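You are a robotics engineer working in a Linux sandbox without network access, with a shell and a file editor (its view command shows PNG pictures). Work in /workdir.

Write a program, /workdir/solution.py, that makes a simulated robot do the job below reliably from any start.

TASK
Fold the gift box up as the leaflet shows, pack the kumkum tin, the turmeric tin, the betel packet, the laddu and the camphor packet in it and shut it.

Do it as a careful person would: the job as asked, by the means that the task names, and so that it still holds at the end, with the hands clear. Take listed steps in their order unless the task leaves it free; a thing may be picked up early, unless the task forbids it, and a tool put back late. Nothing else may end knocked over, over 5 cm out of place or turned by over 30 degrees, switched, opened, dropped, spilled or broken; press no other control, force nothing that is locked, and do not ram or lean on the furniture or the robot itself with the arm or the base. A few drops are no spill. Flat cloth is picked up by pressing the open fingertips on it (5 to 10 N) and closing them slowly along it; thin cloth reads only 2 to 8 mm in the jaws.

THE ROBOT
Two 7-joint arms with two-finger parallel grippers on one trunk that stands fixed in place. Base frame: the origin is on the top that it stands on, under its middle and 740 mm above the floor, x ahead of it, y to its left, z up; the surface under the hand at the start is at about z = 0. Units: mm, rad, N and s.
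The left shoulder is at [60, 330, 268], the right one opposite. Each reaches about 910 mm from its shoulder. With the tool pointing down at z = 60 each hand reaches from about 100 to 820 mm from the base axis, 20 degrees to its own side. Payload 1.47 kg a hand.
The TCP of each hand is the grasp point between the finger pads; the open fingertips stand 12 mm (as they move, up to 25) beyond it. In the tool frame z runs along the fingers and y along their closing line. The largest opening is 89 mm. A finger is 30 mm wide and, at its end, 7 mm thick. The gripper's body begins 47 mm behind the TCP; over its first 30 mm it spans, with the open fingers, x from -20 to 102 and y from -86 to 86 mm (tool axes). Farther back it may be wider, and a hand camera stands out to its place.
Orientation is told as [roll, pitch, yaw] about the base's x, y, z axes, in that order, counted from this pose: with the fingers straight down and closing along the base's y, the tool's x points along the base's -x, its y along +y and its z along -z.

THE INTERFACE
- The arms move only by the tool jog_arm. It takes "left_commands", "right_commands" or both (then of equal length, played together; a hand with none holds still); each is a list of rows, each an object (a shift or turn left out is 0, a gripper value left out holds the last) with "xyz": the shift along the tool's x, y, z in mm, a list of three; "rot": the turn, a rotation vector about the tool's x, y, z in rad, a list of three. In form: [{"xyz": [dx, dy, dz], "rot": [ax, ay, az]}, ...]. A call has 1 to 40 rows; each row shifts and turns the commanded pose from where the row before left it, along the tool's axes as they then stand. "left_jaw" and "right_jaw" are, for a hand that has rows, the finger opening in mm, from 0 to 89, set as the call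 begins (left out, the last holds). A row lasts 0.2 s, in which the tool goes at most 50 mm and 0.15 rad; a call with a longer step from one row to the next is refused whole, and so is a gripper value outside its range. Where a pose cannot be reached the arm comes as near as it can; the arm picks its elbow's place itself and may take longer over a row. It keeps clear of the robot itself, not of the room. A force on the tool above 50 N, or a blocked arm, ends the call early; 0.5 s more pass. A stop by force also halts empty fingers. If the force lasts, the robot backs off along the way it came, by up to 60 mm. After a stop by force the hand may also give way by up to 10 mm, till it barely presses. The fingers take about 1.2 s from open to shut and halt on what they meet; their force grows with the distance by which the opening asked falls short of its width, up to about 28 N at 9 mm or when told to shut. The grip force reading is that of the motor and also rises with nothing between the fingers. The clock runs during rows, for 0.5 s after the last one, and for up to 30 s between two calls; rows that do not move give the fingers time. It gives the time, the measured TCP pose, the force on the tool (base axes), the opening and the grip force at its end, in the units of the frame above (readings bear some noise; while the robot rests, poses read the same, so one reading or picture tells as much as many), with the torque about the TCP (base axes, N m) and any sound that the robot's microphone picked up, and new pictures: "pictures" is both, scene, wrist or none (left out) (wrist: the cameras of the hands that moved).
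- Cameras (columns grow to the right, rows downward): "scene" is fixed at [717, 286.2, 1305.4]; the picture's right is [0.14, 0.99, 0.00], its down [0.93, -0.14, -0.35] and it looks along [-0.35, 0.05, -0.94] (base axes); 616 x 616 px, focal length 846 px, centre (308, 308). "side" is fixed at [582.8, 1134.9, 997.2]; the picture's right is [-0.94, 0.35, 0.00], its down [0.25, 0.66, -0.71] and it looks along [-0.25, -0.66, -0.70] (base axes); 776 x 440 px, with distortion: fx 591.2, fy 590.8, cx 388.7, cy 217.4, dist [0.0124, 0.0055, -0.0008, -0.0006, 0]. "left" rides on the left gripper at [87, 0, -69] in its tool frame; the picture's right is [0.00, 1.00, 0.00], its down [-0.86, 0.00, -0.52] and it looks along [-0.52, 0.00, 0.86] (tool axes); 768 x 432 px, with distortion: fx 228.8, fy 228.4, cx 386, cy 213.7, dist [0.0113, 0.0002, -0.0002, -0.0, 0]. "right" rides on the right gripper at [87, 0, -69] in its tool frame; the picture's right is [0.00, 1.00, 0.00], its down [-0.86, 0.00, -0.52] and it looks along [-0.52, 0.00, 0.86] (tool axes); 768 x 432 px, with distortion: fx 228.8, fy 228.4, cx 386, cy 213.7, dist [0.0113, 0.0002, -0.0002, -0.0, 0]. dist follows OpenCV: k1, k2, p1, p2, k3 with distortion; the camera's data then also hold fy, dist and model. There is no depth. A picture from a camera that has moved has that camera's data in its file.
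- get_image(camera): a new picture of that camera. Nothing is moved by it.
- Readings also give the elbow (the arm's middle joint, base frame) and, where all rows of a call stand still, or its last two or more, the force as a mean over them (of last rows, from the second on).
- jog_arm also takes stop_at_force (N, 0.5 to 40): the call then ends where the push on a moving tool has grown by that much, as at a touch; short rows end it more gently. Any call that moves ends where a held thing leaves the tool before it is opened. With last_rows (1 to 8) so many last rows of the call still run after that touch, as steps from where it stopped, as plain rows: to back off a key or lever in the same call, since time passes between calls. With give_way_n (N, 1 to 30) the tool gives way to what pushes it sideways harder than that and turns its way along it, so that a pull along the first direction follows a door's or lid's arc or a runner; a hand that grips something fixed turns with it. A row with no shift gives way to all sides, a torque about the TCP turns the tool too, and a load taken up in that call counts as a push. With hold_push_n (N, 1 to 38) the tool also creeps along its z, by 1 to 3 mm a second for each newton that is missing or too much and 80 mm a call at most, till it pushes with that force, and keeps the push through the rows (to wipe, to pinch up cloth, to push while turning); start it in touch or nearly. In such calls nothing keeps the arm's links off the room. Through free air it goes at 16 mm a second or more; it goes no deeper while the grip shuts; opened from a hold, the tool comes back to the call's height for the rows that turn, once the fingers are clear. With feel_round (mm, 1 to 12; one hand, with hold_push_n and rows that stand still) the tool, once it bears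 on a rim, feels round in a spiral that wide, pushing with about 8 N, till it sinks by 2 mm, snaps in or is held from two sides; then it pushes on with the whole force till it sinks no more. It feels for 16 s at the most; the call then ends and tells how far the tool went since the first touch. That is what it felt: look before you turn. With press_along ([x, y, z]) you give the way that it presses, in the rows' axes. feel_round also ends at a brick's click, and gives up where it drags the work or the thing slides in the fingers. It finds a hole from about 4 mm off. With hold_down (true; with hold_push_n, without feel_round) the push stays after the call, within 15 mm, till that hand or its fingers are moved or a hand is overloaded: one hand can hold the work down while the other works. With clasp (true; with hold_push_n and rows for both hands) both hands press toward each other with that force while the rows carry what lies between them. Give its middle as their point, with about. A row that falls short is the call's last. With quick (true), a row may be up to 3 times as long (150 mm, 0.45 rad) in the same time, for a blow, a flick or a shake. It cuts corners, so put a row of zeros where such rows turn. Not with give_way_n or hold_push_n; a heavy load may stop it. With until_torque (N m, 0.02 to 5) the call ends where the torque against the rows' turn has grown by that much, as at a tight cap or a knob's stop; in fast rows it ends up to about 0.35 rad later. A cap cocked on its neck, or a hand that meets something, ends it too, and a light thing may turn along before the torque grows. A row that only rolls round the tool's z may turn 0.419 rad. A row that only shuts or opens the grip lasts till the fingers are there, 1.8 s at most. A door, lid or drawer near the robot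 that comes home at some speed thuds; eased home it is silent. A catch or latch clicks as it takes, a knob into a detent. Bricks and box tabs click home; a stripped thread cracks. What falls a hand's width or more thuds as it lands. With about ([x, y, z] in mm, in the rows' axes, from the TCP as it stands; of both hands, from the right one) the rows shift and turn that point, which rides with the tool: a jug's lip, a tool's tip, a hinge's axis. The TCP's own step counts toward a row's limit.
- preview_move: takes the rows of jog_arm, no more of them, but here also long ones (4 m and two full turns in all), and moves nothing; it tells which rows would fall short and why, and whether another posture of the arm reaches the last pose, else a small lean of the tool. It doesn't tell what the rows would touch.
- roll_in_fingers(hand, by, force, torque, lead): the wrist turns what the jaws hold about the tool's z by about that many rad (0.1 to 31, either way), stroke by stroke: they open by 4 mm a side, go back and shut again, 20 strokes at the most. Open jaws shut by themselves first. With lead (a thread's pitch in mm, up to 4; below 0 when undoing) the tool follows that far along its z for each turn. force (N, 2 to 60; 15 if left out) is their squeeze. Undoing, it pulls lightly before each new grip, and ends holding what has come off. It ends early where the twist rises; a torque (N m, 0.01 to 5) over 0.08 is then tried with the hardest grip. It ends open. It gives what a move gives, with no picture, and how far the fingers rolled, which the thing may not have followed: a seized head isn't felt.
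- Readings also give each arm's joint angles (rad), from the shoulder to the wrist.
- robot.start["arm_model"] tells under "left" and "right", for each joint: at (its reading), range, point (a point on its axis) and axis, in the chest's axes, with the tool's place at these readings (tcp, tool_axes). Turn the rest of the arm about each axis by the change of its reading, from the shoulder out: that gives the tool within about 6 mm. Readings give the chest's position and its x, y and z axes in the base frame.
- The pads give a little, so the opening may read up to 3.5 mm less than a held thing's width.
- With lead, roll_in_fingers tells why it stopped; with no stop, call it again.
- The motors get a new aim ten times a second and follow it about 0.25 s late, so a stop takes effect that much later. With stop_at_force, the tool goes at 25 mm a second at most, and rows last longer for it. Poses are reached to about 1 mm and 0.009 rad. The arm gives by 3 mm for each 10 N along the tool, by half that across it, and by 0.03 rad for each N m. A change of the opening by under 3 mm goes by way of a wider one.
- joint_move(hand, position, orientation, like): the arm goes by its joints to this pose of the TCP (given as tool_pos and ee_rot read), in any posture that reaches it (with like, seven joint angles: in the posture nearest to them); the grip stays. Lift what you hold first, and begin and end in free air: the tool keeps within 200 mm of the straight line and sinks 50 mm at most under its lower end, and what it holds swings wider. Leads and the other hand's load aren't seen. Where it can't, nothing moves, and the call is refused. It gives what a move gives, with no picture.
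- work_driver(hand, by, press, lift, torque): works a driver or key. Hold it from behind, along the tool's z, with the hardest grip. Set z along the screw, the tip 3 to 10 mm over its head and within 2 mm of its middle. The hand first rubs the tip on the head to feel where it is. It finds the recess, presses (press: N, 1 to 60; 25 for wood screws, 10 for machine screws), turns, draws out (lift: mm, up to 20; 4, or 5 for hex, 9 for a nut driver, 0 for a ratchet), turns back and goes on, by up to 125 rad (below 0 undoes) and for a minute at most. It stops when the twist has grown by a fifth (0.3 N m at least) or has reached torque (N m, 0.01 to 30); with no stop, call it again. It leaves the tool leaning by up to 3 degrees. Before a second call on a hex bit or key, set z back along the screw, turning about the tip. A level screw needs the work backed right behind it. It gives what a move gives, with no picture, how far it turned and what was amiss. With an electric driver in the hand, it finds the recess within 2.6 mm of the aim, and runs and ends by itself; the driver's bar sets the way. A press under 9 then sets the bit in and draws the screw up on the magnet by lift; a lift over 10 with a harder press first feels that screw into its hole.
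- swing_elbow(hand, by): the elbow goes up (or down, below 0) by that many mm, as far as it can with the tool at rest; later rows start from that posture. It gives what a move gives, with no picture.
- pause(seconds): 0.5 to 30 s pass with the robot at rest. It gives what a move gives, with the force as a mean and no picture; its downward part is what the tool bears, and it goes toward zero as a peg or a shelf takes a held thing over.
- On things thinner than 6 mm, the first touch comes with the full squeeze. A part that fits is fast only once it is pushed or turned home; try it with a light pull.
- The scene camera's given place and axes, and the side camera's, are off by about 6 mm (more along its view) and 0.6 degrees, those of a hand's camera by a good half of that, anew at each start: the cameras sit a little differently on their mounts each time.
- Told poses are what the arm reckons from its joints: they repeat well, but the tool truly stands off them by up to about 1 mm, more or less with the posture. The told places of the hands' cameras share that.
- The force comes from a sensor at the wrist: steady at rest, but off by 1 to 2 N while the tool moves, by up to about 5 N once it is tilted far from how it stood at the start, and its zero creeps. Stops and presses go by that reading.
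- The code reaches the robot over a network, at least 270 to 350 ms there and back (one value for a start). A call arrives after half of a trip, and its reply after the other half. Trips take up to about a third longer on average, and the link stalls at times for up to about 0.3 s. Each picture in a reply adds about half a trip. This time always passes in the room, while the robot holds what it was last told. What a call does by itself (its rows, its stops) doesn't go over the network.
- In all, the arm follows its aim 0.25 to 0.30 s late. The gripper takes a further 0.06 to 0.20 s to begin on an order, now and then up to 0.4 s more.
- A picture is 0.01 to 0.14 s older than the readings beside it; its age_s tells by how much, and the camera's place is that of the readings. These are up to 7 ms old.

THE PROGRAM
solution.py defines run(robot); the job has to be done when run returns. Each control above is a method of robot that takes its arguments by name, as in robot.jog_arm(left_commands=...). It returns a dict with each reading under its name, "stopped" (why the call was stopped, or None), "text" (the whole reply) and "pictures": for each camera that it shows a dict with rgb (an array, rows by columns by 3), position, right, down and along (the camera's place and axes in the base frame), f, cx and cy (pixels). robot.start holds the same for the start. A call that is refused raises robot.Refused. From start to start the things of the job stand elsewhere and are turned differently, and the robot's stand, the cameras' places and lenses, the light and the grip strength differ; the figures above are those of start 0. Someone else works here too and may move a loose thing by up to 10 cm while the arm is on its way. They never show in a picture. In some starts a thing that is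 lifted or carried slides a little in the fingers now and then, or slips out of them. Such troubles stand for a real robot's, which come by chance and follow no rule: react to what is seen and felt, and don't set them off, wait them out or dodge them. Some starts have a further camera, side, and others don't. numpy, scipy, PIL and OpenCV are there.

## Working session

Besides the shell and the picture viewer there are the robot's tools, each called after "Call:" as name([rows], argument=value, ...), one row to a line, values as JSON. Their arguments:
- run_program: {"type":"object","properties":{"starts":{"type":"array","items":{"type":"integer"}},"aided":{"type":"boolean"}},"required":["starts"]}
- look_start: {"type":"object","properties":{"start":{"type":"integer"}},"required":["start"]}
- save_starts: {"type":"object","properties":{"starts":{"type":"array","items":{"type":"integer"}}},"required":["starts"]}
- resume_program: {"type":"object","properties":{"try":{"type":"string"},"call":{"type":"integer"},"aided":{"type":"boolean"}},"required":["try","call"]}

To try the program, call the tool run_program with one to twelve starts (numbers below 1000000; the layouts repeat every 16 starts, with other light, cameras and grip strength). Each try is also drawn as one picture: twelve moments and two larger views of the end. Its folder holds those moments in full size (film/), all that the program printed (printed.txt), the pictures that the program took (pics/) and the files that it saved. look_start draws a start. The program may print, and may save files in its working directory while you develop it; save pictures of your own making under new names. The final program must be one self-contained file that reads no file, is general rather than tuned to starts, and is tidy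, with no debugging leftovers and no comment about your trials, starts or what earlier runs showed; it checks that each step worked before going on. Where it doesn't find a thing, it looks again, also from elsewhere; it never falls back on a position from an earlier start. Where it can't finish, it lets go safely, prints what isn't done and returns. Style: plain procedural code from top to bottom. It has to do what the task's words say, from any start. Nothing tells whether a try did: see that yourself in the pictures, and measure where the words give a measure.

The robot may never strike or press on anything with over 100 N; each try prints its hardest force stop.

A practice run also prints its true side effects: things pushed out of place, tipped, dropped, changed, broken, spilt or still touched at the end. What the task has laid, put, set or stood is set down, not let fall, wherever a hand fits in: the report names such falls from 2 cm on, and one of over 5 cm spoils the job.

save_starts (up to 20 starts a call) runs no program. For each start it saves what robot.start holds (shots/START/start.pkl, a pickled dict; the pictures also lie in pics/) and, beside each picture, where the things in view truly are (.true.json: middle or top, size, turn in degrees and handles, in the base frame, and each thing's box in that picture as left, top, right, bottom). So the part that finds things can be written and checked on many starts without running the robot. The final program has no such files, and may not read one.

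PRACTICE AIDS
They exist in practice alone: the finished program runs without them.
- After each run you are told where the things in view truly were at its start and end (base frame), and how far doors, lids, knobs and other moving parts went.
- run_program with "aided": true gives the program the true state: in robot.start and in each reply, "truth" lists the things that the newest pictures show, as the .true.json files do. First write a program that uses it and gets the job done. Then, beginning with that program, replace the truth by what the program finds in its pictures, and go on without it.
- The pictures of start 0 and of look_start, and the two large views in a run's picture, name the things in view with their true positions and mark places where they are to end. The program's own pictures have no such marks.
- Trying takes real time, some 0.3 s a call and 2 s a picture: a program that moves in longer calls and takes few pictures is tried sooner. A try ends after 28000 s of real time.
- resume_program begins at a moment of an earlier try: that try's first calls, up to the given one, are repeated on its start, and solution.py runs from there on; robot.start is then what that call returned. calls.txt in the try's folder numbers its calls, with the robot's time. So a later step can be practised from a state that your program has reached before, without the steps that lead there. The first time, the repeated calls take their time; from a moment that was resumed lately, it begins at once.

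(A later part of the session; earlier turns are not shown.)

```bash
cd /workdir; cat src/c_arm.py src/d_move.py
```

```text
# ---------------------------------------------------------------- the arms and the room

BASE = {"left": np.array([60.0, 330.0, 0.0]), "right": np.array([60.0, -330.0, 0.0])}
SIGN = {"left": 1, "right": -1}
SHOULDER_Z, UPPER_ARM, FOREARM, WRIST_OFFSET, HAND_LENGTH = 268.0, 297.7, 351.2, 76.0, 247.0
UPPER_ARM_BEND, FOREARM_BEND = 10.16, 12.75

# Balls that cover a hand (tool frame) and then its arm, from the wrist to the shoulder.
HAND_BALLS = np.array([(0, 0, 8), (0, 42, -55), (0, -42, -55), (82, 0, -72), (0, 0, -110), (0, 0, -180), (0, 0, -247)])
RADII = np.array([16, 32, 32, 25, 46, 46, 50, 48, 48, 58, 56, 66])


def fingertip(opening):
    """How far the fingertips stand beyond the TCP; they swing out as the jaws shut."""
    return np.sqrt(55 ** 2 - (opening / 2 - 8.9) ** 2) - 29.8


def aim(tip, facing, opening=0, lean=0, toward=(0, 0), flank=0):
    """The TCP's pose with the middle of the fingertips at tip and the camera on the facing side.

    The hand leans toward a side. With flank, the point that far to that side of the middle is at tip instead.
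    """
    toward, facing = unit(np.array([*toward, 0.0])), np.array([*facing, 0.0])
    along = unit(-cos(lean) * Z - sin(lean) * toward)
    facing = unit(facing - along * (facing @ along))
    pose = shift(tip - fingertip(opening) * along - flank * (cos(lean) * toward - sin(lean) * Z))
    pose[:3, :3] = np.stack([facing, np.cross(along, facing), along], 1)
    return pose


def posture(hand, poses):
    """The elbow-up joint angles for TCP poses, the wrist's distance from the shoulder, and the arm's balls."""
    facing, along = poses[..., :3, 0], poses[..., :3, 2]
    shoulder = BASE[hand] + SHOULDER_Z * Z
    knuckle = poses[..., :3, 3] - HAND_LENGTH * along - shoulder
    offset = roll_axis = unit(knuckle * (1, 1, 0))
    for _ in range(5):
        offset = unit(offset + unit(roll_axis - dot(roll_axis, along)[..., None] * along))
        wrist = knuckle - WRIST_OFFSET * offset
        outward, span = unit(wrist * (1, 1, 0)), np.linalg.norm(wrist, axis=-1)
        rise = np.arcsin(wrist[..., 2] / span)
        upper = np.degrees(rise + np.arccos(np.clip((UPPER_ARM ** 2 + span ** 2 - FOREARM ** 2) / (2 * UPPER_ARM * span), -1, 1)))
        fore = np.degrees(rise - np.arccos(np.clip((FOREARM ** 2 + span ** 2 - UPPER_ARM ** 2) / (2 * FOREARM * span), -1, 1)))
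        roll_axis = outward * cos(fore - FOREARM_BEND)[..., None] + Z * sin(fore - FOREARM_BEND)[..., None]

    def angle(a, b, axis):
        return np.degrees(np.arctan2(dot(np.cross(a, b), axis), dot(a, b)))

    lift = 90 - upper - UPPER_ARM_BEND
    joints = np.stack([
        -SIGN[hand] * heading(outward), lift, 0 * lift, 90 - fore + FOREARM_BEND - lift,
        SIGN[hand] * angle(np.cross(Z, outward), np.cross(offset, along), -roll_axis),
        np.degrees(np.arctan2(dot(roll_axis, offset), dot(roll_axis, along))),
        SIGN[hand] * angle(offset, facing, -along)], -1)
    elbow = UPPER_ARM * (outward * cos(upper)[..., None] + Z * sin(upper)[..., None])
    arm = shoulder + np.stack([wrist, wrist - 170 * roll_axis, elbow, elbow / 2, 0 * elbow], -2)
    return joints, span, np.concatenate([carried(poses, HAND_BALLS), arm], -2)


def map_room(leaflet, bearing, board, box):
    """Notes the obstacles, where the table surely is, and where walls may be.

    The table spans all that stands on it. Walls may run behind the leaflet and along the table's ends,
    but only some way beyond the robot and the things of the job.
    """
    job.leaflet, job.board = placed(leaflet), placed(board)
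    sheet = rim(rectangle(-LEAFLET_WIDTH / 2, LEAFLET_WIDTH / 2, -LEAFLET_DEPTH / 2, LEAFLET_DEPTH / 2), 25)[0]
    job.leaflet_rim, job.board_rim = carried(job.leaflet, sheet), carried(job.board, rim(BOARD, 25)[0])
    blank = carried(placed(box), rim(rectangle(-90, 90, -140, 240), 25)[0])
    bearings = bearing + np.array([0, 90, 180, 270])
    job.room_axes = np.stack([cos(bearings), sin(bearings), 0 * bearings])
    extents = [(np.array(points) @ job.room_axes).max(0) for points in (job.leaflet_rim, job.board_rim, blank, list(BASE.values()))]
    job.table = np.max(np.array(extents) + [[0], [0], [0], [30]], 0)
    job.walls = np.max(np.array(extents) + [[40] * 4, [200] * 4, [200] * 4, [230, 185, 230, 2000]], 0)


def on_table(points):
    """How far inside the table the outermost of the points lies."""
    return (job.table - points @ job.room_axes).min((-1, -2))


def leeway(hand, poses):
    """The least room, in mm, that the arm has at each pose: to the limits of its joints and to fixed things."""
    joints, span, balls = posture(hand, poses)
    limits = [640 - span, span - 145, 3 * (172 - np.abs(joints[..., 6])), 3 * (160 - np.abs(joints[..., 4])),
              3 * (joints[..., 5] + 10), 3 * (165 - joints[..., 5]), 3 * (150 - np.abs(joints[..., 0]))]
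    own = np.linalg.norm(balls[..., :6, :2] - BASE[hand][:2], axis=-1) - RADII[:6] - 86
    other = np.linalg.norm(balls[..., :2] - BASE[OTHER[hand]][:2], axis=-1) - 75
    shoulder = np.linalg.norm(balls - BASE[OTHER[hand]] - SHOULDER_Z * Z, axis=-1) - 112
    pole = np.linalg.norm(balls[..., :2], axis=-1) - 62
    u, v, z = np.moveaxis((balls - job.leaflet[:3, 3]) @ job.leaflet[:3, :3], -1, 0)
    ahead = -(v + LEAFLET_DEPTH / 2) * cos(LEAFLET_TILT) + z * sin(LEAFLET_TILT)
    sheet = np.max([np.abs(u) - LEAFLET_WIDTH / 2, ahead, z - LEAFLET_HEIGHT], 0)
    walls = (job.walls - balls @ job.room_axes).min(-1)
    return np.min(limits + [own.min(-1), (np.min([other, shoulder, pole, sheet, walls], 0) - RADII).min(-1)], 0)


def gap_between(balls, other_balls, skip=0):
    """The least gap between two arms; the first skip balls of the one are not held against those of the other."""
    gaps = np.linalg.norm(balls[..., :, None, :] - other_balls[..., None, :, :], axis=-1) - RADII[:, None] - RADII
    gaps[..., :skip, :skip] = np.inf
    return gaps.min((-1, -2))


# ---------------------------------------------------------------- moving the hands

UPRIGHT = np.diag([-1.0, 1.0, -1.0])
STILL = {"xyz": [0, 0, 0]}
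PARKING_HEIGHT = 330


def reading(hand, what):
    return np.array(job.readings[f"{hand}_{what}"], float)


def measured(hand):
    pose = shift(reading(hand, "tool_pos"))
    pose[:3, :3] = Rotation.from_euler("xyz", reading(hand, "ee_rot")).as_matrix() @ UPRIGHT
    return pose


def difference(start, end):
    """The shift and the rotation vector (rad) from one pose to another, in the first one's axes."""
    step = np.linalg.inv(start) @ end
    return step[:3, 3], Rotation.from_matrix(step[:3, :3]).as_rotvec()


def subdivided(start, poses, pace):
    """The poses with so many between them that no row is longer than pace."""
    path = [start]
    for end in poses:
        start = path[-1]
        offset, rotation = difference(start, end)
        count = int(max(np.linalg.norm(offset) / pace, np.linalg.norm(rotation) / 0.148)) + 1
        path += [start @ shift(offset * k / count) @ turn(rotation, np.degrees(np.linalg.norm(rotation)) * k / count)
                 for k in range(1, count + 1)]
    return path[1:]


def jog(hand, poses, jaw=None, pace=45, rest=0, holding=False, **options):
    """Moves a hand through poses and lets it rest for some rows. With holding, a slip is a failure."""
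    path = subdivided(job.aims[hand], poses, pace)
    path += (path[-1:] or [job.aims[hand]]) * rest
    if jaw is not None:
        options[f"{hand}_jaw"] = float(np.clip(jaw, 0, 89))
    reply = None
    while path:
        part, path = path[:40], path[40:]
        steps = [difference(a, b) for a, b in zip([job.aims[hand]] + part, part)]
        options[f"{hand}_commands"] = [{"xyz": offset.tolist(), "rot": rotation.tolist()} for offset, rotation in steps]
        reply = job.robot.jog_arm(**options)
        job.readings.update(reply)
        here, stop, force = measured(hand), reply["stopped"], np.linalg.norm(reading(hand, "contact_force"))
        lag, twist = map(np.linalg.norm, difference(here, part[-1]))
        short = "out of reach" in reply["text"] and (lag > 7 + 0.8 * force or twist > 0.2)
        drifted = force < 2 and (lag > 2.5 or twist > 0.03)
        job.aims[hand] = here if stop or short or drifted else part[-1]
        if not stop and not short:
            continue
        if stop and "as much as was asked" in stop:
            break
        if holding or not stop or "held thing left" not in stop:
            raise Stuck(f"the {hand} hand stopped short: {stop or 'out of reach'}")
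        nearest = np.argmin([np.abs((pose - here)[:3] * (100, 100, 100, 1)).sum() for pose in part])
        path = subdivided(here, part[nearest + 1:] + path, pace)
    return reply


def work(hand, poses, **options):
    """Jogs through poses that are given in the box frame."""
    return jog(hand, [placed(job.spot) @ pose for pose in poses], **options)


def in_box(hand):
    """The hand's measured pose in the box frame."""
    return np.linalg.inv(placed(job.spot)) @ measured(hand)


def aim_in_box(hand):
    return np.linalg.inv(placed(job.spot)) @ job.aims[hand]


def touch_down(hand, depth, force=3):
    """Lowers the hand slowly till it touches something, and tells whether it did."""
    return bool(jog(hand, [shift(-depth * Z) @ job.aims[hand]], pace=1.2, stop_at_force=force)["stopped"])


def raised(pose, height):
    """The pose lifted, if need be, till the whole hand is above this height."""
    lowest = (carried(pose, HAND_BALLS)[:, 2] - RADII[:len(HAND_BALLS)]).min()
    return shift(Z * max(height - lowest, 0)) @ pose


def rise(hand, jaw=None, height=None):
    """Takes the hand straight up, by default well above the box."""
    jog(hand, [raised(job.aims[hand], height or travel_height())], jaw=jaw)


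def travel_height():
    return 60 + max(50, *(panel[:, 2].max() for panel in panel_corners(job.folds)))


def polar(hand, pose):
    """A pose as the arm takes it: the wrist's radius, bearing and height, the hand's tilt, and its roll."""
    along = pose[:3, 2]
    tilt = unit(np.cross(-Z, along)) * np.degrees(np.arccos(min(-along[2], 1)))
    wrist = pose[:3, 3] - HAND_LENGTH * along - BASE[hand]
    roll = heading(turn(tilt, -np.linalg.norm(tilt))[:3, :3] @ pose[:3, 0]) - heading(wrist)
    return np.array([np.hypot(*wrist[:2]), heading(wrist), wrist[2], *tilt[:2], wrap(roll)])


def unpolar(hand, values):
    radius, bearing, height, *tilt, roll = values
    pose = turn((*tilt, 0), np.hypot(*tilt)) @ turn(Z, bearing + roll) @ turn(X, 180)
    return shift(BASE[hand] + (radius * cos(bearing), radius * sin(bearing), height)) @ pose @ shift(HAND_LENGTH * Z)


def sweep(hand, start, end, count=12):
    """The poses that the hand goes through when the arm swings from one pose to another."""
    return np.array([unpolar(hand, values) for values in np.linspace(polar(hand, start), polar(hand, end), count + 1)[1:]])


def swing(hand, pose):
    """Takes the hand to a pose by the arm's joints, elbow up; where that is refused, by rows."""
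    start = job.aims[hand]
    for end in sweep(hand, start, pose, int(abs(polar(hand, pose)[1] - polar(hand, start)[1]) / 75) + 1):
        try:
            reply = job.robot.joint_move(
                hand=hand, position=end[:3, 3].tolist(), like=np.radians(posture(hand, end)[0]).tolist(),
                orientation=Rotation.from_matrix(end[:3, :3] @ UPRIGHT).as_euler("xyz").tolist())
        except job.robot.Refused:
            jog(hand, sweep(hand, job.aims[hand], end))
            continue
        job.readings.update(reply)
        job.aims[hand] = measured(hand) if reply["stopped"] else end
        if reply["stopped"]:
            raise Stuck(f"the {hand} arm stopped on its way: {reply['stopped']}")


def passage(hand, end, heed_other=True):
    """The poses to swing by on the way to a pose, going higher or nearer where needed, and all poses passed."""
    start = raised(job.aims[hand], travel_height())
    other = posture(OTHER[hand], job.aims[OTHER[hand]])[2]
    best = (-np.inf,)
    for height, radius in ((0, 0), (0, 330), (200, 0), (200, 330), (300, 0), (300, 330), (380, 300)):
        stops = [start, raised(start, height), raised(end, height), end]
        if radius:
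            middle = (polar(hand, stops[1]) + polar(hand, stops[2])) / 2
            stops.insert(2, unpolar(hand, (radius, *middle[1:])))
        path = np.concatenate([sweep(hand, a, b) for a, b in zip(stops, stops[1:])])
        room = leeway(hand, path)
        if heed_other:
            room = np.minimum(room, gap_between(posture(hand, path)[2], other))
        lack = min(room.min() - min(20, room[0], room[-1]) + 3, 0)
        best = max(best, (lack, [b for a, b in zip(stops, stops[1:]) if not np.allclose(a, b, atol=0.01)], path), key=lambda b: b[0])
        if lack == 0:
            break
    return best[1:]


def travel(hand, pose, jaw=None):
    """Takes the hand up and over to the place above a pose."""
    if jaw is not None or job.aims[hand][2, 3] < raised(job.aims[hand], travel_height())[2, 3] - 1:
        rise(hand, jaw)
    for stop in passage(hand, raised(pose, travel_height()))[0]:
        swing(hand, stop)


def make_room(hand, poses):
    """Parks the other hand, if it is low or near where this one is about to go."""
    idle = OTHER[hand]
    path = passage(hand, raised(poses[0], travel_height()), heed_other=False)[1]
    busy = posture(hand, np.concatenate([path[::2], poses]))[2]
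    now = polar(idle, job.aims[idle])
    places = [(radius, bearing * SIGN[idle], PARKING_HEIGHT + HAND_LENGTH, 0, 0, np.clip(now[5], -130, 130))
              for radius in (250, 330) for bearing in range(-30, 121, 15)]
    places = np.array([job.aims[idle]] + [unpolar(idle, place) for place in places])
    gaps = gap_between(posture(idle, places)[2][:, None], busy).min(1)
    if gaps[0] > 70 and places[0, 2, 3] > PARKING_HEIGHT - 40:
        return
    effort = np.linalg.norm(places[:, :3, 3] - places[0, :3, 3], axis=1)
    merit = 3 * np.minimum(gaps, 160) + 10 * np.minimum(leeway(idle, places), 35) - 0.3 * effort
    travel(idle, places[1 + merit[1:].argmax()])
```

```bash
cd /workdir; cat src/e_plan.py src/f_look.py src/g_fold.py
```

```text
# ---------------------------------------------------------------- where the box can be worked on

BOTH = (1, -1)
CELL = np.array([15, 15, 7.5])
ENOUGH, ROOMY, TOO_TIGHT = 10, 35, -25  # leeways
SETBACK = 12  # the leeway that a way loses each time it fails
REGRIP, CARRY_HEIGHT = 500, 260  # a new grip is worth 500 mm of sliding
POSTS, POST_RADII = np.array([*BASE.values(), (0, 0, 0)]), np.array([65, 65, 55])
FLOOR_RESTS = rectangle(-70, 70, -55, 70)


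def way(hand, poses, other_poses=None, rests=(), lifts=None, dislike=0, **choices):
    """One way to do a step.

    It has the hand's key poses in the box frame, the other hand's at the same moments, points that need table
    under them, and the area (x0, x1, y0, y1) in which card is lifted.
    """
    keys = {hand: np.array(poses)}
    if other_poses is not None:
        keys[OTHER[hand]] = np.array(other_poses)
    name = (hand, keys[hand][0].tobytes(), len(poses))
    return SimpleNamespace(hand=hand, keys=keys, rests=[(x, y, 0) for x, y in [*FLOOR_RESTS, *rests]], lifts=lifts,
                           name=name, dislike=dislike + SETBACK * job.setbacks.count(name), **choices)


def way_leeway(choice, spots):
    """The least room that a way has, with the box at each of the spots."""
    boxes = placed(spots)
    least = on_table(carried(boxes, choice.rests)) + 30
    if choice.lifts:
        posts = carried(np.linalg.inv(boxes), POSTS)[..., :2]
        gaps = np.linalg.norm(posts - np.clip(posts, choice.lifts[::2], choice.lifts[1::2]), axis=-1) - POST_RADII
        least = np.minimum(least, 2 * gaps.min(1) + ENOUGH)
    for keys in zip(*choice.keys.values()):
        live = np.flatnonzero(least > -60)
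        poses = {hand: boxes[live] @ key for hand, key in zip(choice.keys, keys)}
        rooms = [np.minimum(leeway(hand, pose), above_board(pose) + ENOUGH) for hand, pose in poses.items()]
        if len(poses) == 2:
            rooms.append(gap_between(*[posture(hand, pose)[2] for hand, pose in poses.items()], skip=len(HAND_BALLS)))
        least[live] = np.min([least[live], *rooms], 0)
    return least - choice.dislike


def above_board(poses):
    """The gap between a hand and the board with what stands on it."""
    balls = np.abs(carried(np.linalg.inv(job.board) @ poses, HAND_BALLS))
    return ((balls - (72, 112, 35)).max(-1) - RADII[:len(HAND_BALLS)]).min(-1)


def best_way(ways):
    """The way that suits the box's spot best, the one nearer to where the hands are if there is room, and its leeway."""
    rooms = np.array([way_leeway(choice, job.spot[None])[0] for choice in ways])
    effort = [np.abs(polar(choice.hand, placed(job.spot) @ choice.keys[choice.hand][0])
                     - polar(choice.hand, job.aims[choice.hand])) @ (1, 5, 1, 1, 1, 1) / 100 + choice.dislike for choice in ways]
    best = np.argmax(np.minimum(rooms, ROOMY) - effort)
    return ways[best], rooms[best]


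def box_gaps(spots):
    """At each spot: the box's gap to what would stop it, to the board, and from its flat parts to the robot's posts."""
    poses = placed(spots)

    def gaps(panels, points):
        mask = np.zeros((500, 500), np.uint8)
        for panel in panels:
            cv2.fillPoly(mask, [np.int32(panel[:, :2] / 2 + 250.5)], 1)
        shape = 2 * (cv2.distanceTransform(1 - mask, cv2.DIST_L2, 5) - cv2.distanceTransform(mask, cv2.DIST_L2, 5))
        return sample(shape, (points[:, :2] - poses[:, None, :2, 3]) @ poses[:, :2, :2] / 2 + 250, 300.0)

    panels = panel_corners(job.folds)
    standing = panels[:1] + [panel for panel in panels if panel[:, 2].max() > 15]
    firm = np.minimum(gaps(panels, job.leaflet_rim).min(1), (gaps(standing, POSTS) - POST_RADII).min(1))
    return firm, gaps(panels, job.board_rim).min(1), (gaps(panels, POSTS) - POST_RADII).min(1)


def open_cells(lift):
    """A grid of spots about the box's own: the spots it can pass, their places in the grid, and the box's gaps there."""
    ranges = [np.arange(-int((job.spot[0] - 40) / CELL[0]), (820 - job.spot[0]) / CELL[0]),
              np.arange(-int((job.spot[1] + 850) / CELL[1]), (850 - job.spot[1]) / CELL[1]), np.arange(360 / CELL[2])]
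    cells = lattice(*ranges)
    spots = job.spot + cells * CELL
    support = on_table(carried(placed(spots), [(x, y, 0) for x, y in FLOOR_RESTS]))
    cells, spots = [values[support >= min(-10, *support[~cells.any(1)] - 1)] for values in (cells, spots)]
    firm, board, posts = box_gaps(spots)
    here = ~cells.any(1)
    off_board = board >= min(6, *board[here] - 2)
    keep = (firm >= min(6, *firm[here] - 2)) & (off_board | (lift > 0))
    return spots[keep], np.int32(cells[keep]), off_board[keep], np.minimum(firm, board)[keep], posts[keep]


def plan_move(ways, later, grips, lift):
    """Plans moves to a spot that suits one of the ways and, if it can, the later steps too.

    Gives the first move's grip, the spots that it passes, and the leeway at the end of all moves.
    The graph has a layer of spots for the box at rest and one for each grip.
    """
    spots, cells, off_board, gap, posts = open_cells(lift)
    count, start = len(spots), np.flatnonzero(~cells.any(1))[0]
    cells = cells - cells.min(0) + (1, 1, 0)
    grid = np.full((*(cells.max(0)[:2] + 2), round(360 / CELL[2])), -1)
    grid[tuple(cells.T)] = np.arange(count)
    toll = 1 + np.clip(25 - gap, 0, 25) / 4 + np.clip(10 - posts, 0, 30) / 10
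    steps = [(1, 0, 0), (0, 1, 0), (1, 1, 0), (1, -1, 0), (0, 0, 1), (1, 0, 1), (-1, 0, 1), (0, 1, 1), (0, -1, 1)]
    edges = []
    for layer, grip in enumerate(grips, 1):
        pose = grip.keys[grip.hand][-1]
        room = np.min([leeway(grip.hand, shift(Z * z) @ placed(spots) @ pose) for z in {0, lift}], 0)
        usable, cost = np.append(room > 5, False), toll + np.clip(25 - room, 0, 25) / 8
        ends = np.flatnonzero(usable[:-1] & off_board)
        edges.append((ends, layer * count + ends, np.full(len(ends), REGRIP / 2 + 20 * grip.dislike)))
        for step in steps if grip.turns else steps[:4]:
            beside = grid[tuple(((cells + step) % grid.shape).T)]
            pairs = np.flatnonzero(usable[:-1] & usable[beside])
            edges.append((layer * count + pairs, layer * count + beside[pairs], CELL[0] * np.linalg.norm(step) * cost[pairs]))
    tails, heads, lengths = map(np.concatenate, zip(*edges))
    graph = coo_matrix((lengths, (tails, heads)), ((len(grips) + 1) * count,) * 2).tocsr()
    effort, before = dijkstra(graph, directed=False, indices=start, return_predecessors=True)

    goals = np.argsort(effort[:count])[:np.isfinite(effort[:count]).sum()]
    goals = np.concatenate([goals[:2000], goals[2000::len(goals) // 5000 + 1]])
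    room = np.max([way_leeway(choice, spots[goals]) for choice in ways], 0)
    score = effort[goals] + 60 * np.maximum(ENOUGH + 10 - room, 0) + 15 * np.maximum(ROOMY - room, 0) + 150 * (toll[goals] - 1)
    shortlist = np.argsort(score)[:3000]
    for step in later:
        later_room = np.max([way_leeway(choice, spots[goals[shortlist]]) for choice in step], 0)
        score[shortlist] += 25 * np.clip(ENOUGH + 15 - later_room, 0, 30)
    best = shortlist[score[shortlist].argmin()]
    nodes = [goals[best]]
    while nodes[-1] != start:
        nodes.append(before[nodes[-1]])
    if len(nodes) == 1:
        return None, None, room[best]
    layers, route = np.divmod(nodes[-2::-1], count)
    route = spots[route[:np.argmin(layers)]]
    route[:, 2] = np.unwrap(route[:, 2], period=360)
    route[1:-1] = (route[:-2] + route[1:-1] + route[2:]) / 3
    return grips[layers[0] - 1], route, room[best]


# ---------------------------------------------------------------- keeping track of things

SURE, UNSURE = 0.72, 0.55  # how far the edges seen agree with the box as fitted


def locate(pictures, doubt):
    """The best fit of the box: near where it was, or else anywhere. Hinges in doubt may stand at any listed angle."""
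    def fitted(spot):
        folds = dict(job.folds)
        for name, angles in doubt.items():
            folds[name] = max(angles, key=lambda angle: cover(pictures, spot, {**folds, name: angle}) - 4 * abs(angle - job.folds[name]))
        return fit_box(pictures, spot, folds)

    fits = []
    if job.spot is not None:
        fits.append(fitted(job.spot))
        if fits[0].share < SURE:
            fits.append(fitted(search_box(pictures, job.folds, job.spot)))
    if not any(fit.share >= SURE for fit in fits) and (spot := search_box(pictures, job.folds)) is not None:
        corners = np.concatenate(panel_corners(job.folds))
        ends = Y * (corners[:, 1].min() + corners[:, 1].max())
        fits += [fitted(spot), fitted(np.append(carried(placed(spot), [ends])[0, :2], spot[2] + 180))]
    return max(fits, key=lambda fit: fit.hits, default=None)


def look(*hands, doubt={}, pictures=()):
    """Looks at the box from above and from these hands, and notes its spot and its folds."""
    fit = locate([*pictures, *(take(name) for name in ("scene", *hands))], doubt)
    if fit is None or fit.share < UNSURE:
        raise Stuck("the box cannot be made out")
    job.spot, job.folds = fit.spot, fit.folds
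    if pictures and fit.share >= SURE:
        job.mounts, job.mount_weight = fit.mounts, fit.mount_weight
    return fit


def try_camera(hand):
    """Learns how a hand's camera sits on its mount, by looking at the box with the hand rolled both ways."""
    home, pictures = job.aims[hand], [take(hand)]
    values = polar(hand, home)
    for side in BOTH:
        for roll in (90, 70, 50, 30):
            pose = turn(Z, side * roll, home[:3, 3]) @ home
            if abs(values[5] + side * roll) < 165 and leeway(hand, sweep(hand, home, pose)).min() > ENOUGH:
                swing(hand, pose)
                pictures.append(take(hand))
                break
    swing(hand, home)
    if look(pictures=pictures).share >= SURE:
        job.untried_cameras.remove(hand)


def survey():
    """Finds the leaflet, the board and the blank, looking about with both hands till all three are clear."""
    pictures = [prepared(name, job.robot.start["pictures"][name]) for name in CAMERAS]
    for roll in (0, 110, -110, None):
        (leaflet, leaflet_score), (board, board_score), fit = find_leaflet(pictures), find_board(pictures), locate(pictures, {})
        if roll is None or (leaflet_score > 1.2 and board_score > 1.2 and fit and fit.share > SURE):
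            break
        for hand in HANDS:
            rise(hand, height=PARKING_HEIGHT)
            swing(hand, unpolar(hand, (250, -35 * SIGN[hand], PARKING_HEIGHT + HAND_LENGTH, 0, 0, roll * SIGN[hand])))
            pictures.append(take(hand))
        pictures.append(take("scene"))
    if leaflet is None or board is None or fit is None:
        raise Stuck("the leaflet, the board or the box cannot be found")
    job.spot = fit.spot
    map_room(leaflet, find_room_bearing(pictures[0], leaflet), board, job.spot)


# ---------------------------------------------------------------- taking hold of the box and moving it

def on_side(s, y, facing, out, z, opening=CARD, lean=0, flank=0):
    """A pose at side s, so far out from its hinge, the hand leaning over the floor."""
    return aim((s * (SIDE_X + out), y, z), (0, facing), opening, lean, (-s, 0), flank)


def on_front(x, facing, out=-3.5, z=20, opening=10, lean=0, flank=0):
    """A pose at the front wall, so far out from its hinge, the hand leaning over the floor."""
    return aim((x, -WALL_Y - out, z), (facing, 0), opening, lean, (0, 1), flank)


def pinch(hand, poses, what, least=0.5, most=7, pace=5, rest=3):
    """Shuts the jaws while going through poses, and checks that they hold what they should."""
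    work(hand, poses, jaw=0, pace=pace, rest=rest)
    if not least < reading(hand, "grip_width") < most:
        jog(hand, [], rest=3)
    if not least < reading(hand, "grip_width") < most:
        raise Stuck(f"the {hand} hand missed {what}")


def let_go(hand, opening=40):
    jog(hand, [], jaw=opening, rest=2)
    rise(hand)


def pinch_side(hand, s, y, facing, z=18):
    """Takes a side deep between the fingers, which stands it upright."""
    reach = WALL_H * cos(job.folds["side", s])
    opening, low = max(reach + 30, 42), np.interp(reach, (10, 45), (z, 9))
    work(hand, [raised(on_side(s, y, facing, reach / 2 + 2, 0), 75)], jaw=opening)
    work(hand, [on_side(s, y, facing, reach / 2 + 2, low, opening)], pace=30)
    pinch(hand, [on_side(s, y, facing, 0, low + 1), on_side(s, y, facing, 0, z)], "a side")
    job.folds["side", s] = max(job.folds["side", s], 50)


def pinch_front(hand, x, facing, out=-3.5, opening=40):
    """Takes the finished front wall between the fingers, which also draws the box under them."""
    work(hand, [raised(on_front(x, facing, out), 75)], jaw=opening)
    work(hand, [on_front(x, facing, out)], pace=30)
    pinch(hand, [on_front(x, facing)], "the front wall", 6, 13, pace=3)


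def press_down(hand, pose, force, above=75):
    """Sets the fingertips down at a pose and leaves them pressing with about that force."""
    work(hand, [raised(pose, above), shift(5 * Z) @ pose])
    if not touch_down(hand, 13):
        raise Stuck(f"the {hand} hand found nothing to press on")
    for _ in range(6):
        lack = force - reading(hand, "contact_force")[2]
        if lack < 3:
            return
        jog(hand, [shift(-Z * min(6, lack / 2.2)) @ job.aims[hand]], pace=3, rest=1)
    raise Stuck(f"the {hand} hand could not press firmly")


def box_grips():
    """The ways to take hold of the box as it now is; the flat blank can only be drawn along under the fingertips."""
    grips = []
    for hand in HANDS:
        for facing in BOTH:
            grips += [way(hand, [on_side(s, 0, facing, 0, 18)], at="side", s=s, facing=facing, turns=True)
                      for s in BOTH if job.folds["side", s] >= HALF_UP]
            if job.folds["inner"] > 45:
                grips.append(way(hand, [on_front(0, facing)], at="front", facing=facing, turns=True))
    return grips or [way(hand, [aim((0, 0, CARD), facing)], at="floor", turns=False)
                     for hand in HANDS for facing in ((1, 0), (-1, 0), (0, 1), (0, -1))]


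def move_box(grip, route, lift):
    """Takes the box by a grip and slides it along the route, or carries it at a height."""
    hand = grip.hand
    if grip.at == "side":
        pinch_side(hand, grip.s, 0, grip.facing)
    elif grip.at == "front":
        pinch_front(hand, 0, grip.facing)
    else:
        jog(hand, [], jaw=0, rest=1)
        press_down(hand, grip.keys[hand][0], 12)
    hold = aim_in_box(hand)
    path = [shift(lift * Z) @ placed(spot) @ hold for spot in (job.spot, *route[1:])]
    jog(hand, [*path, placed(route[-1]) @ hold], pace=25, holding=grip.at != "floor")
    job.spot = route[-1]
    let_go(hand, 0 if grip.at == "floor" else 36)
    look(hand)


def approach(choice):
    """Brings a way's hand above the box for a close look, and tells whether the box is where it was."""
    keys, before, job.way = placed(job.spot) @ choice.keys[choice.hand], job.spot, choice
    make_room(choice.hand, keys)
    travel(choice.hand, keys[0])
    if choice.hand in job.untried_cameras:
        try_camera(choice.hand)
    look(choice.hand)
    return np.linalg.norm(job.spot[:2] - before[:2]) < 15 and abs(wrap(job.spot[2] - before[2])) < 5


def prepare(ways, later=()):
    """Moves the box till one of the ways has room, and gives that way with its hand above the box."""
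    for _ in range(10):
        choice, room = best_way(ways)
        grip = None
        if room < ENOUGH:
            grips, lift = box_grips(), 0
            grip, route, reached = plan_move(ways, later, grips, lift)
            if reached < 0 and job.folds["inner"] < 45 and grips[0].at == "side":
                carry = plan_move(ways, later, grips, CARRY_HEIGHT)
                if carry[2] > reached + 10:
                    (grip, route, reached), lift = carry, CARRY_HEIGHT
        if grip:
            if approach(grip):
                move_box(grip, route, lift)
        elif room < TOO_TIGHT:
            break
        elif approach(choice):
            return choice
    raise Stuck("there is no room to work on the box")


# ---------------------------------------------------------------- the sides and their ears

HALF_UP, STANDING = 42, 72  # angles of a side
SIDE_DOUBT = {("side", s): range(0, 97, 6) for s in BOTH}


def lift_ways(sides):
    return [way(hand, [on_side(s, y, facing, 12, 0, 89), on_side(s, y, facing, 60, 0), on_side(s, y, facing, 6, 15, 75, 23),
                       on_side(s, y, facing, 22, 38, 12, 40), on_side(s, y, facing, 0, 110)],
                rests=[(s * 150, y)], lifts=(*sorted((s * 100, s * 153)), -118, 118), dislike=abs(y) / 5, s=s, y=y, facing=facing)
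            for hand in HANDS for s in sides for facing in BOTH for y in (0, 25, -25)]


def prise_side(choice):
    """One finger pins the floor while the other catches the side's edge and prises it up; tells whether it held."""
    hand = choice.hand

    def heel(out, z, opening, lean):
        return on_side(choice.s, choice.y, choice.facing, out - 33.5, z, opening, lean, opening / 2)

    jog(hand, [], jaw=89, rest=1)
    press_down(hand, heel(0, CARD, 89, -2.2), 15, above=25)
    level = aim_in_box(hand)[2, 3] - heel(0, 0, 89, -2.2)[2, 3]
    work(hand, [heel(2, level, 84, -2.2)], jaw=73, rest=2)
    work(hand, [heel(5, level - 1 - lean / 10, 79 - lean / 5, lean) for lean in np.linspace(-1, 23, 32)], rest=5)
    held = reading(hand, "gripper_force") > 4
    work(hand, [heel(2, 10, 89, 16), heel(0, 35, 89, 0)], jaw=89, rest=1)
    return held


def gather_side(choice):
    """Shuts the fingers over a side that is off the table, so that it rises between them; tells whether it did."""
    def over_side(out, z, opening):
        return on_side(choice.s, choice.y, choice.facing, out, z, opening)

    hand, opening = choice.hand, WALL_H + 12
    jog(hand, [], jaw=opening, rest=1)
    press_down(hand, over_side(25, CARD, opening), 11, above=40)
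    level = aim_in_box(hand)[2, 3] - over_side(25, 0, opening)[2, 3]
    work(hand, [over_side(28, level + 2, 52)], jaw=0, rest=2)
    work(hand, [over_side(38, 15, 12)], pace=5)
    return 1 < reading(hand, "grip_width") < 30


def lift_side(choice):
    """Works a side off the table and bends it half up."""
    hand, s = choice.hand, choice.s
    loose = job.folds["side", s] > 14
    for _ in range(5):
        if not loose:
            loose = prise_side(choice)
            look(hand)
        elif gather_side(choice):
            break
        else:
            let_go(hand, 89)
            look(hand)
            loose = False
    else:
        raise Stuck("a side would not come off the table")
    gap = reading(hand, "grip_width")
    tips, slope = carried(in_box(hand), [Z * fingertip(gap)])[0], 0.3
    for _ in range(20):
        slope = np.arcsin(np.clip((tips[2] + gap * np.tan(slope) - CARD) / WALL_H, 0, 0.8))
    hinge, hold = (tips[0] + s * (gap / 2 - WALL_H * np.cos(slope)) * (gap > 7), 0, CARD / 2), aim_in_box(hand)
    work(hand, [turn(-s * Y, angle, hinge) @ hold for angle in range(8, 41, 8)], rest=5)
    jog(hand, [], jaw=70, rest=2)
    clear = on_side(s, choice.y, choice.facing, 25, 60, 70)
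    work(hand, [clear, raised(clear, travel_height())])
    job.folds["side", s] = 48
    look(hand, doubt=SIDE_DOUBT)
    if job.folds["side", s] < HALF_UP:
        raise Stuck("a side sank back")


def crease_path(s, facing):
    return [turn(-s * Y, angle, (s * SIDE_X, 0, CARD / 2)) @ on_side(s, 0, facing, 0, 18) for angle in np.linspace(0, 56, 8)]


def crease_ways(sides):
    return [way(hand, crease_path(s, facing)[::7] + [on_side(s, 0, facing, 20, 10)], s=s, facing=facing)
            for hand in HANDS for s in sides for facing in BOTH]


def crease_side(choice):
    """Bends a side well past upright, so that it stays standing."""
    hand, s, path = choice.hand, choice.s, crease_path(choice.s, choice.facing)
    pinch_side(hand, s, 0, choice.facing)
    work(hand, path[1:], rest=28, holding=True)
    work(hand, path[-2::-1])
    let_go(hand)
    job.folds["side", s] = 84
    look(hand, doubt=SIDE_DOUBT)
    if job.folds["side", s] < STANDING:
        raise Stuck("a side does not stand up")


def ear_path(s, t, facing, angles):
    hinge = (s * SIDE_X, t * 61, 0)
    return [turn(Z, s * t * angle, hinge) @ on_side(s, t * 97, facing, 0, 27) for angle in angles]


def ear_ways(ears):
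    return [way(hand, ear_path(s, t, facing, (0, 30, 60, 90, 125, 155)), s=s, t=t, facing=facing)
            for hand in HANDS for _, s, t in ears for facing in BOTH]


def fold_ear(choice):
    """Rolls an ear in and well past square, bearing down a little so that the box does not spin with it."""
    hand, s, t = choice.hand, choice.s, choice.t
    hinge, start = (s * SIDE_X, t * 61, 0), ear_path(s, t, choice.facing, [0])[0]
    beside = shift(X * s * 12) @ start
    work(hand, [raised(beside, 75)], jaw=70)
    work(hand, [beside], pace=30)
    pinch(hand, [start], "an ear", pace=3)
    work(hand, [turn(t * X, 2, hinge) @ pose for pose in ear_path(s, t, choice.facing, np.linspace(0, 155, 20))], rest=15, holding=True)
    work(hand, ear_path(s, t, choice.facing, np.linspace(148, 90, 8)))
    let_go(hand, 30)
    box = placed(job.spot) @ turn(Z, s * t * 7, hinge)
    job.spot, job.folds["ear", s, t] = np.array([*box[:2, 3], heading(box[:3, 0])]), 83
    look(hand, doubt={("ear", s, t): (0, 30, 83)})
    if job.folds["ear", s, t] < 60:
        raise Stuck("an ear did not stay in")
```

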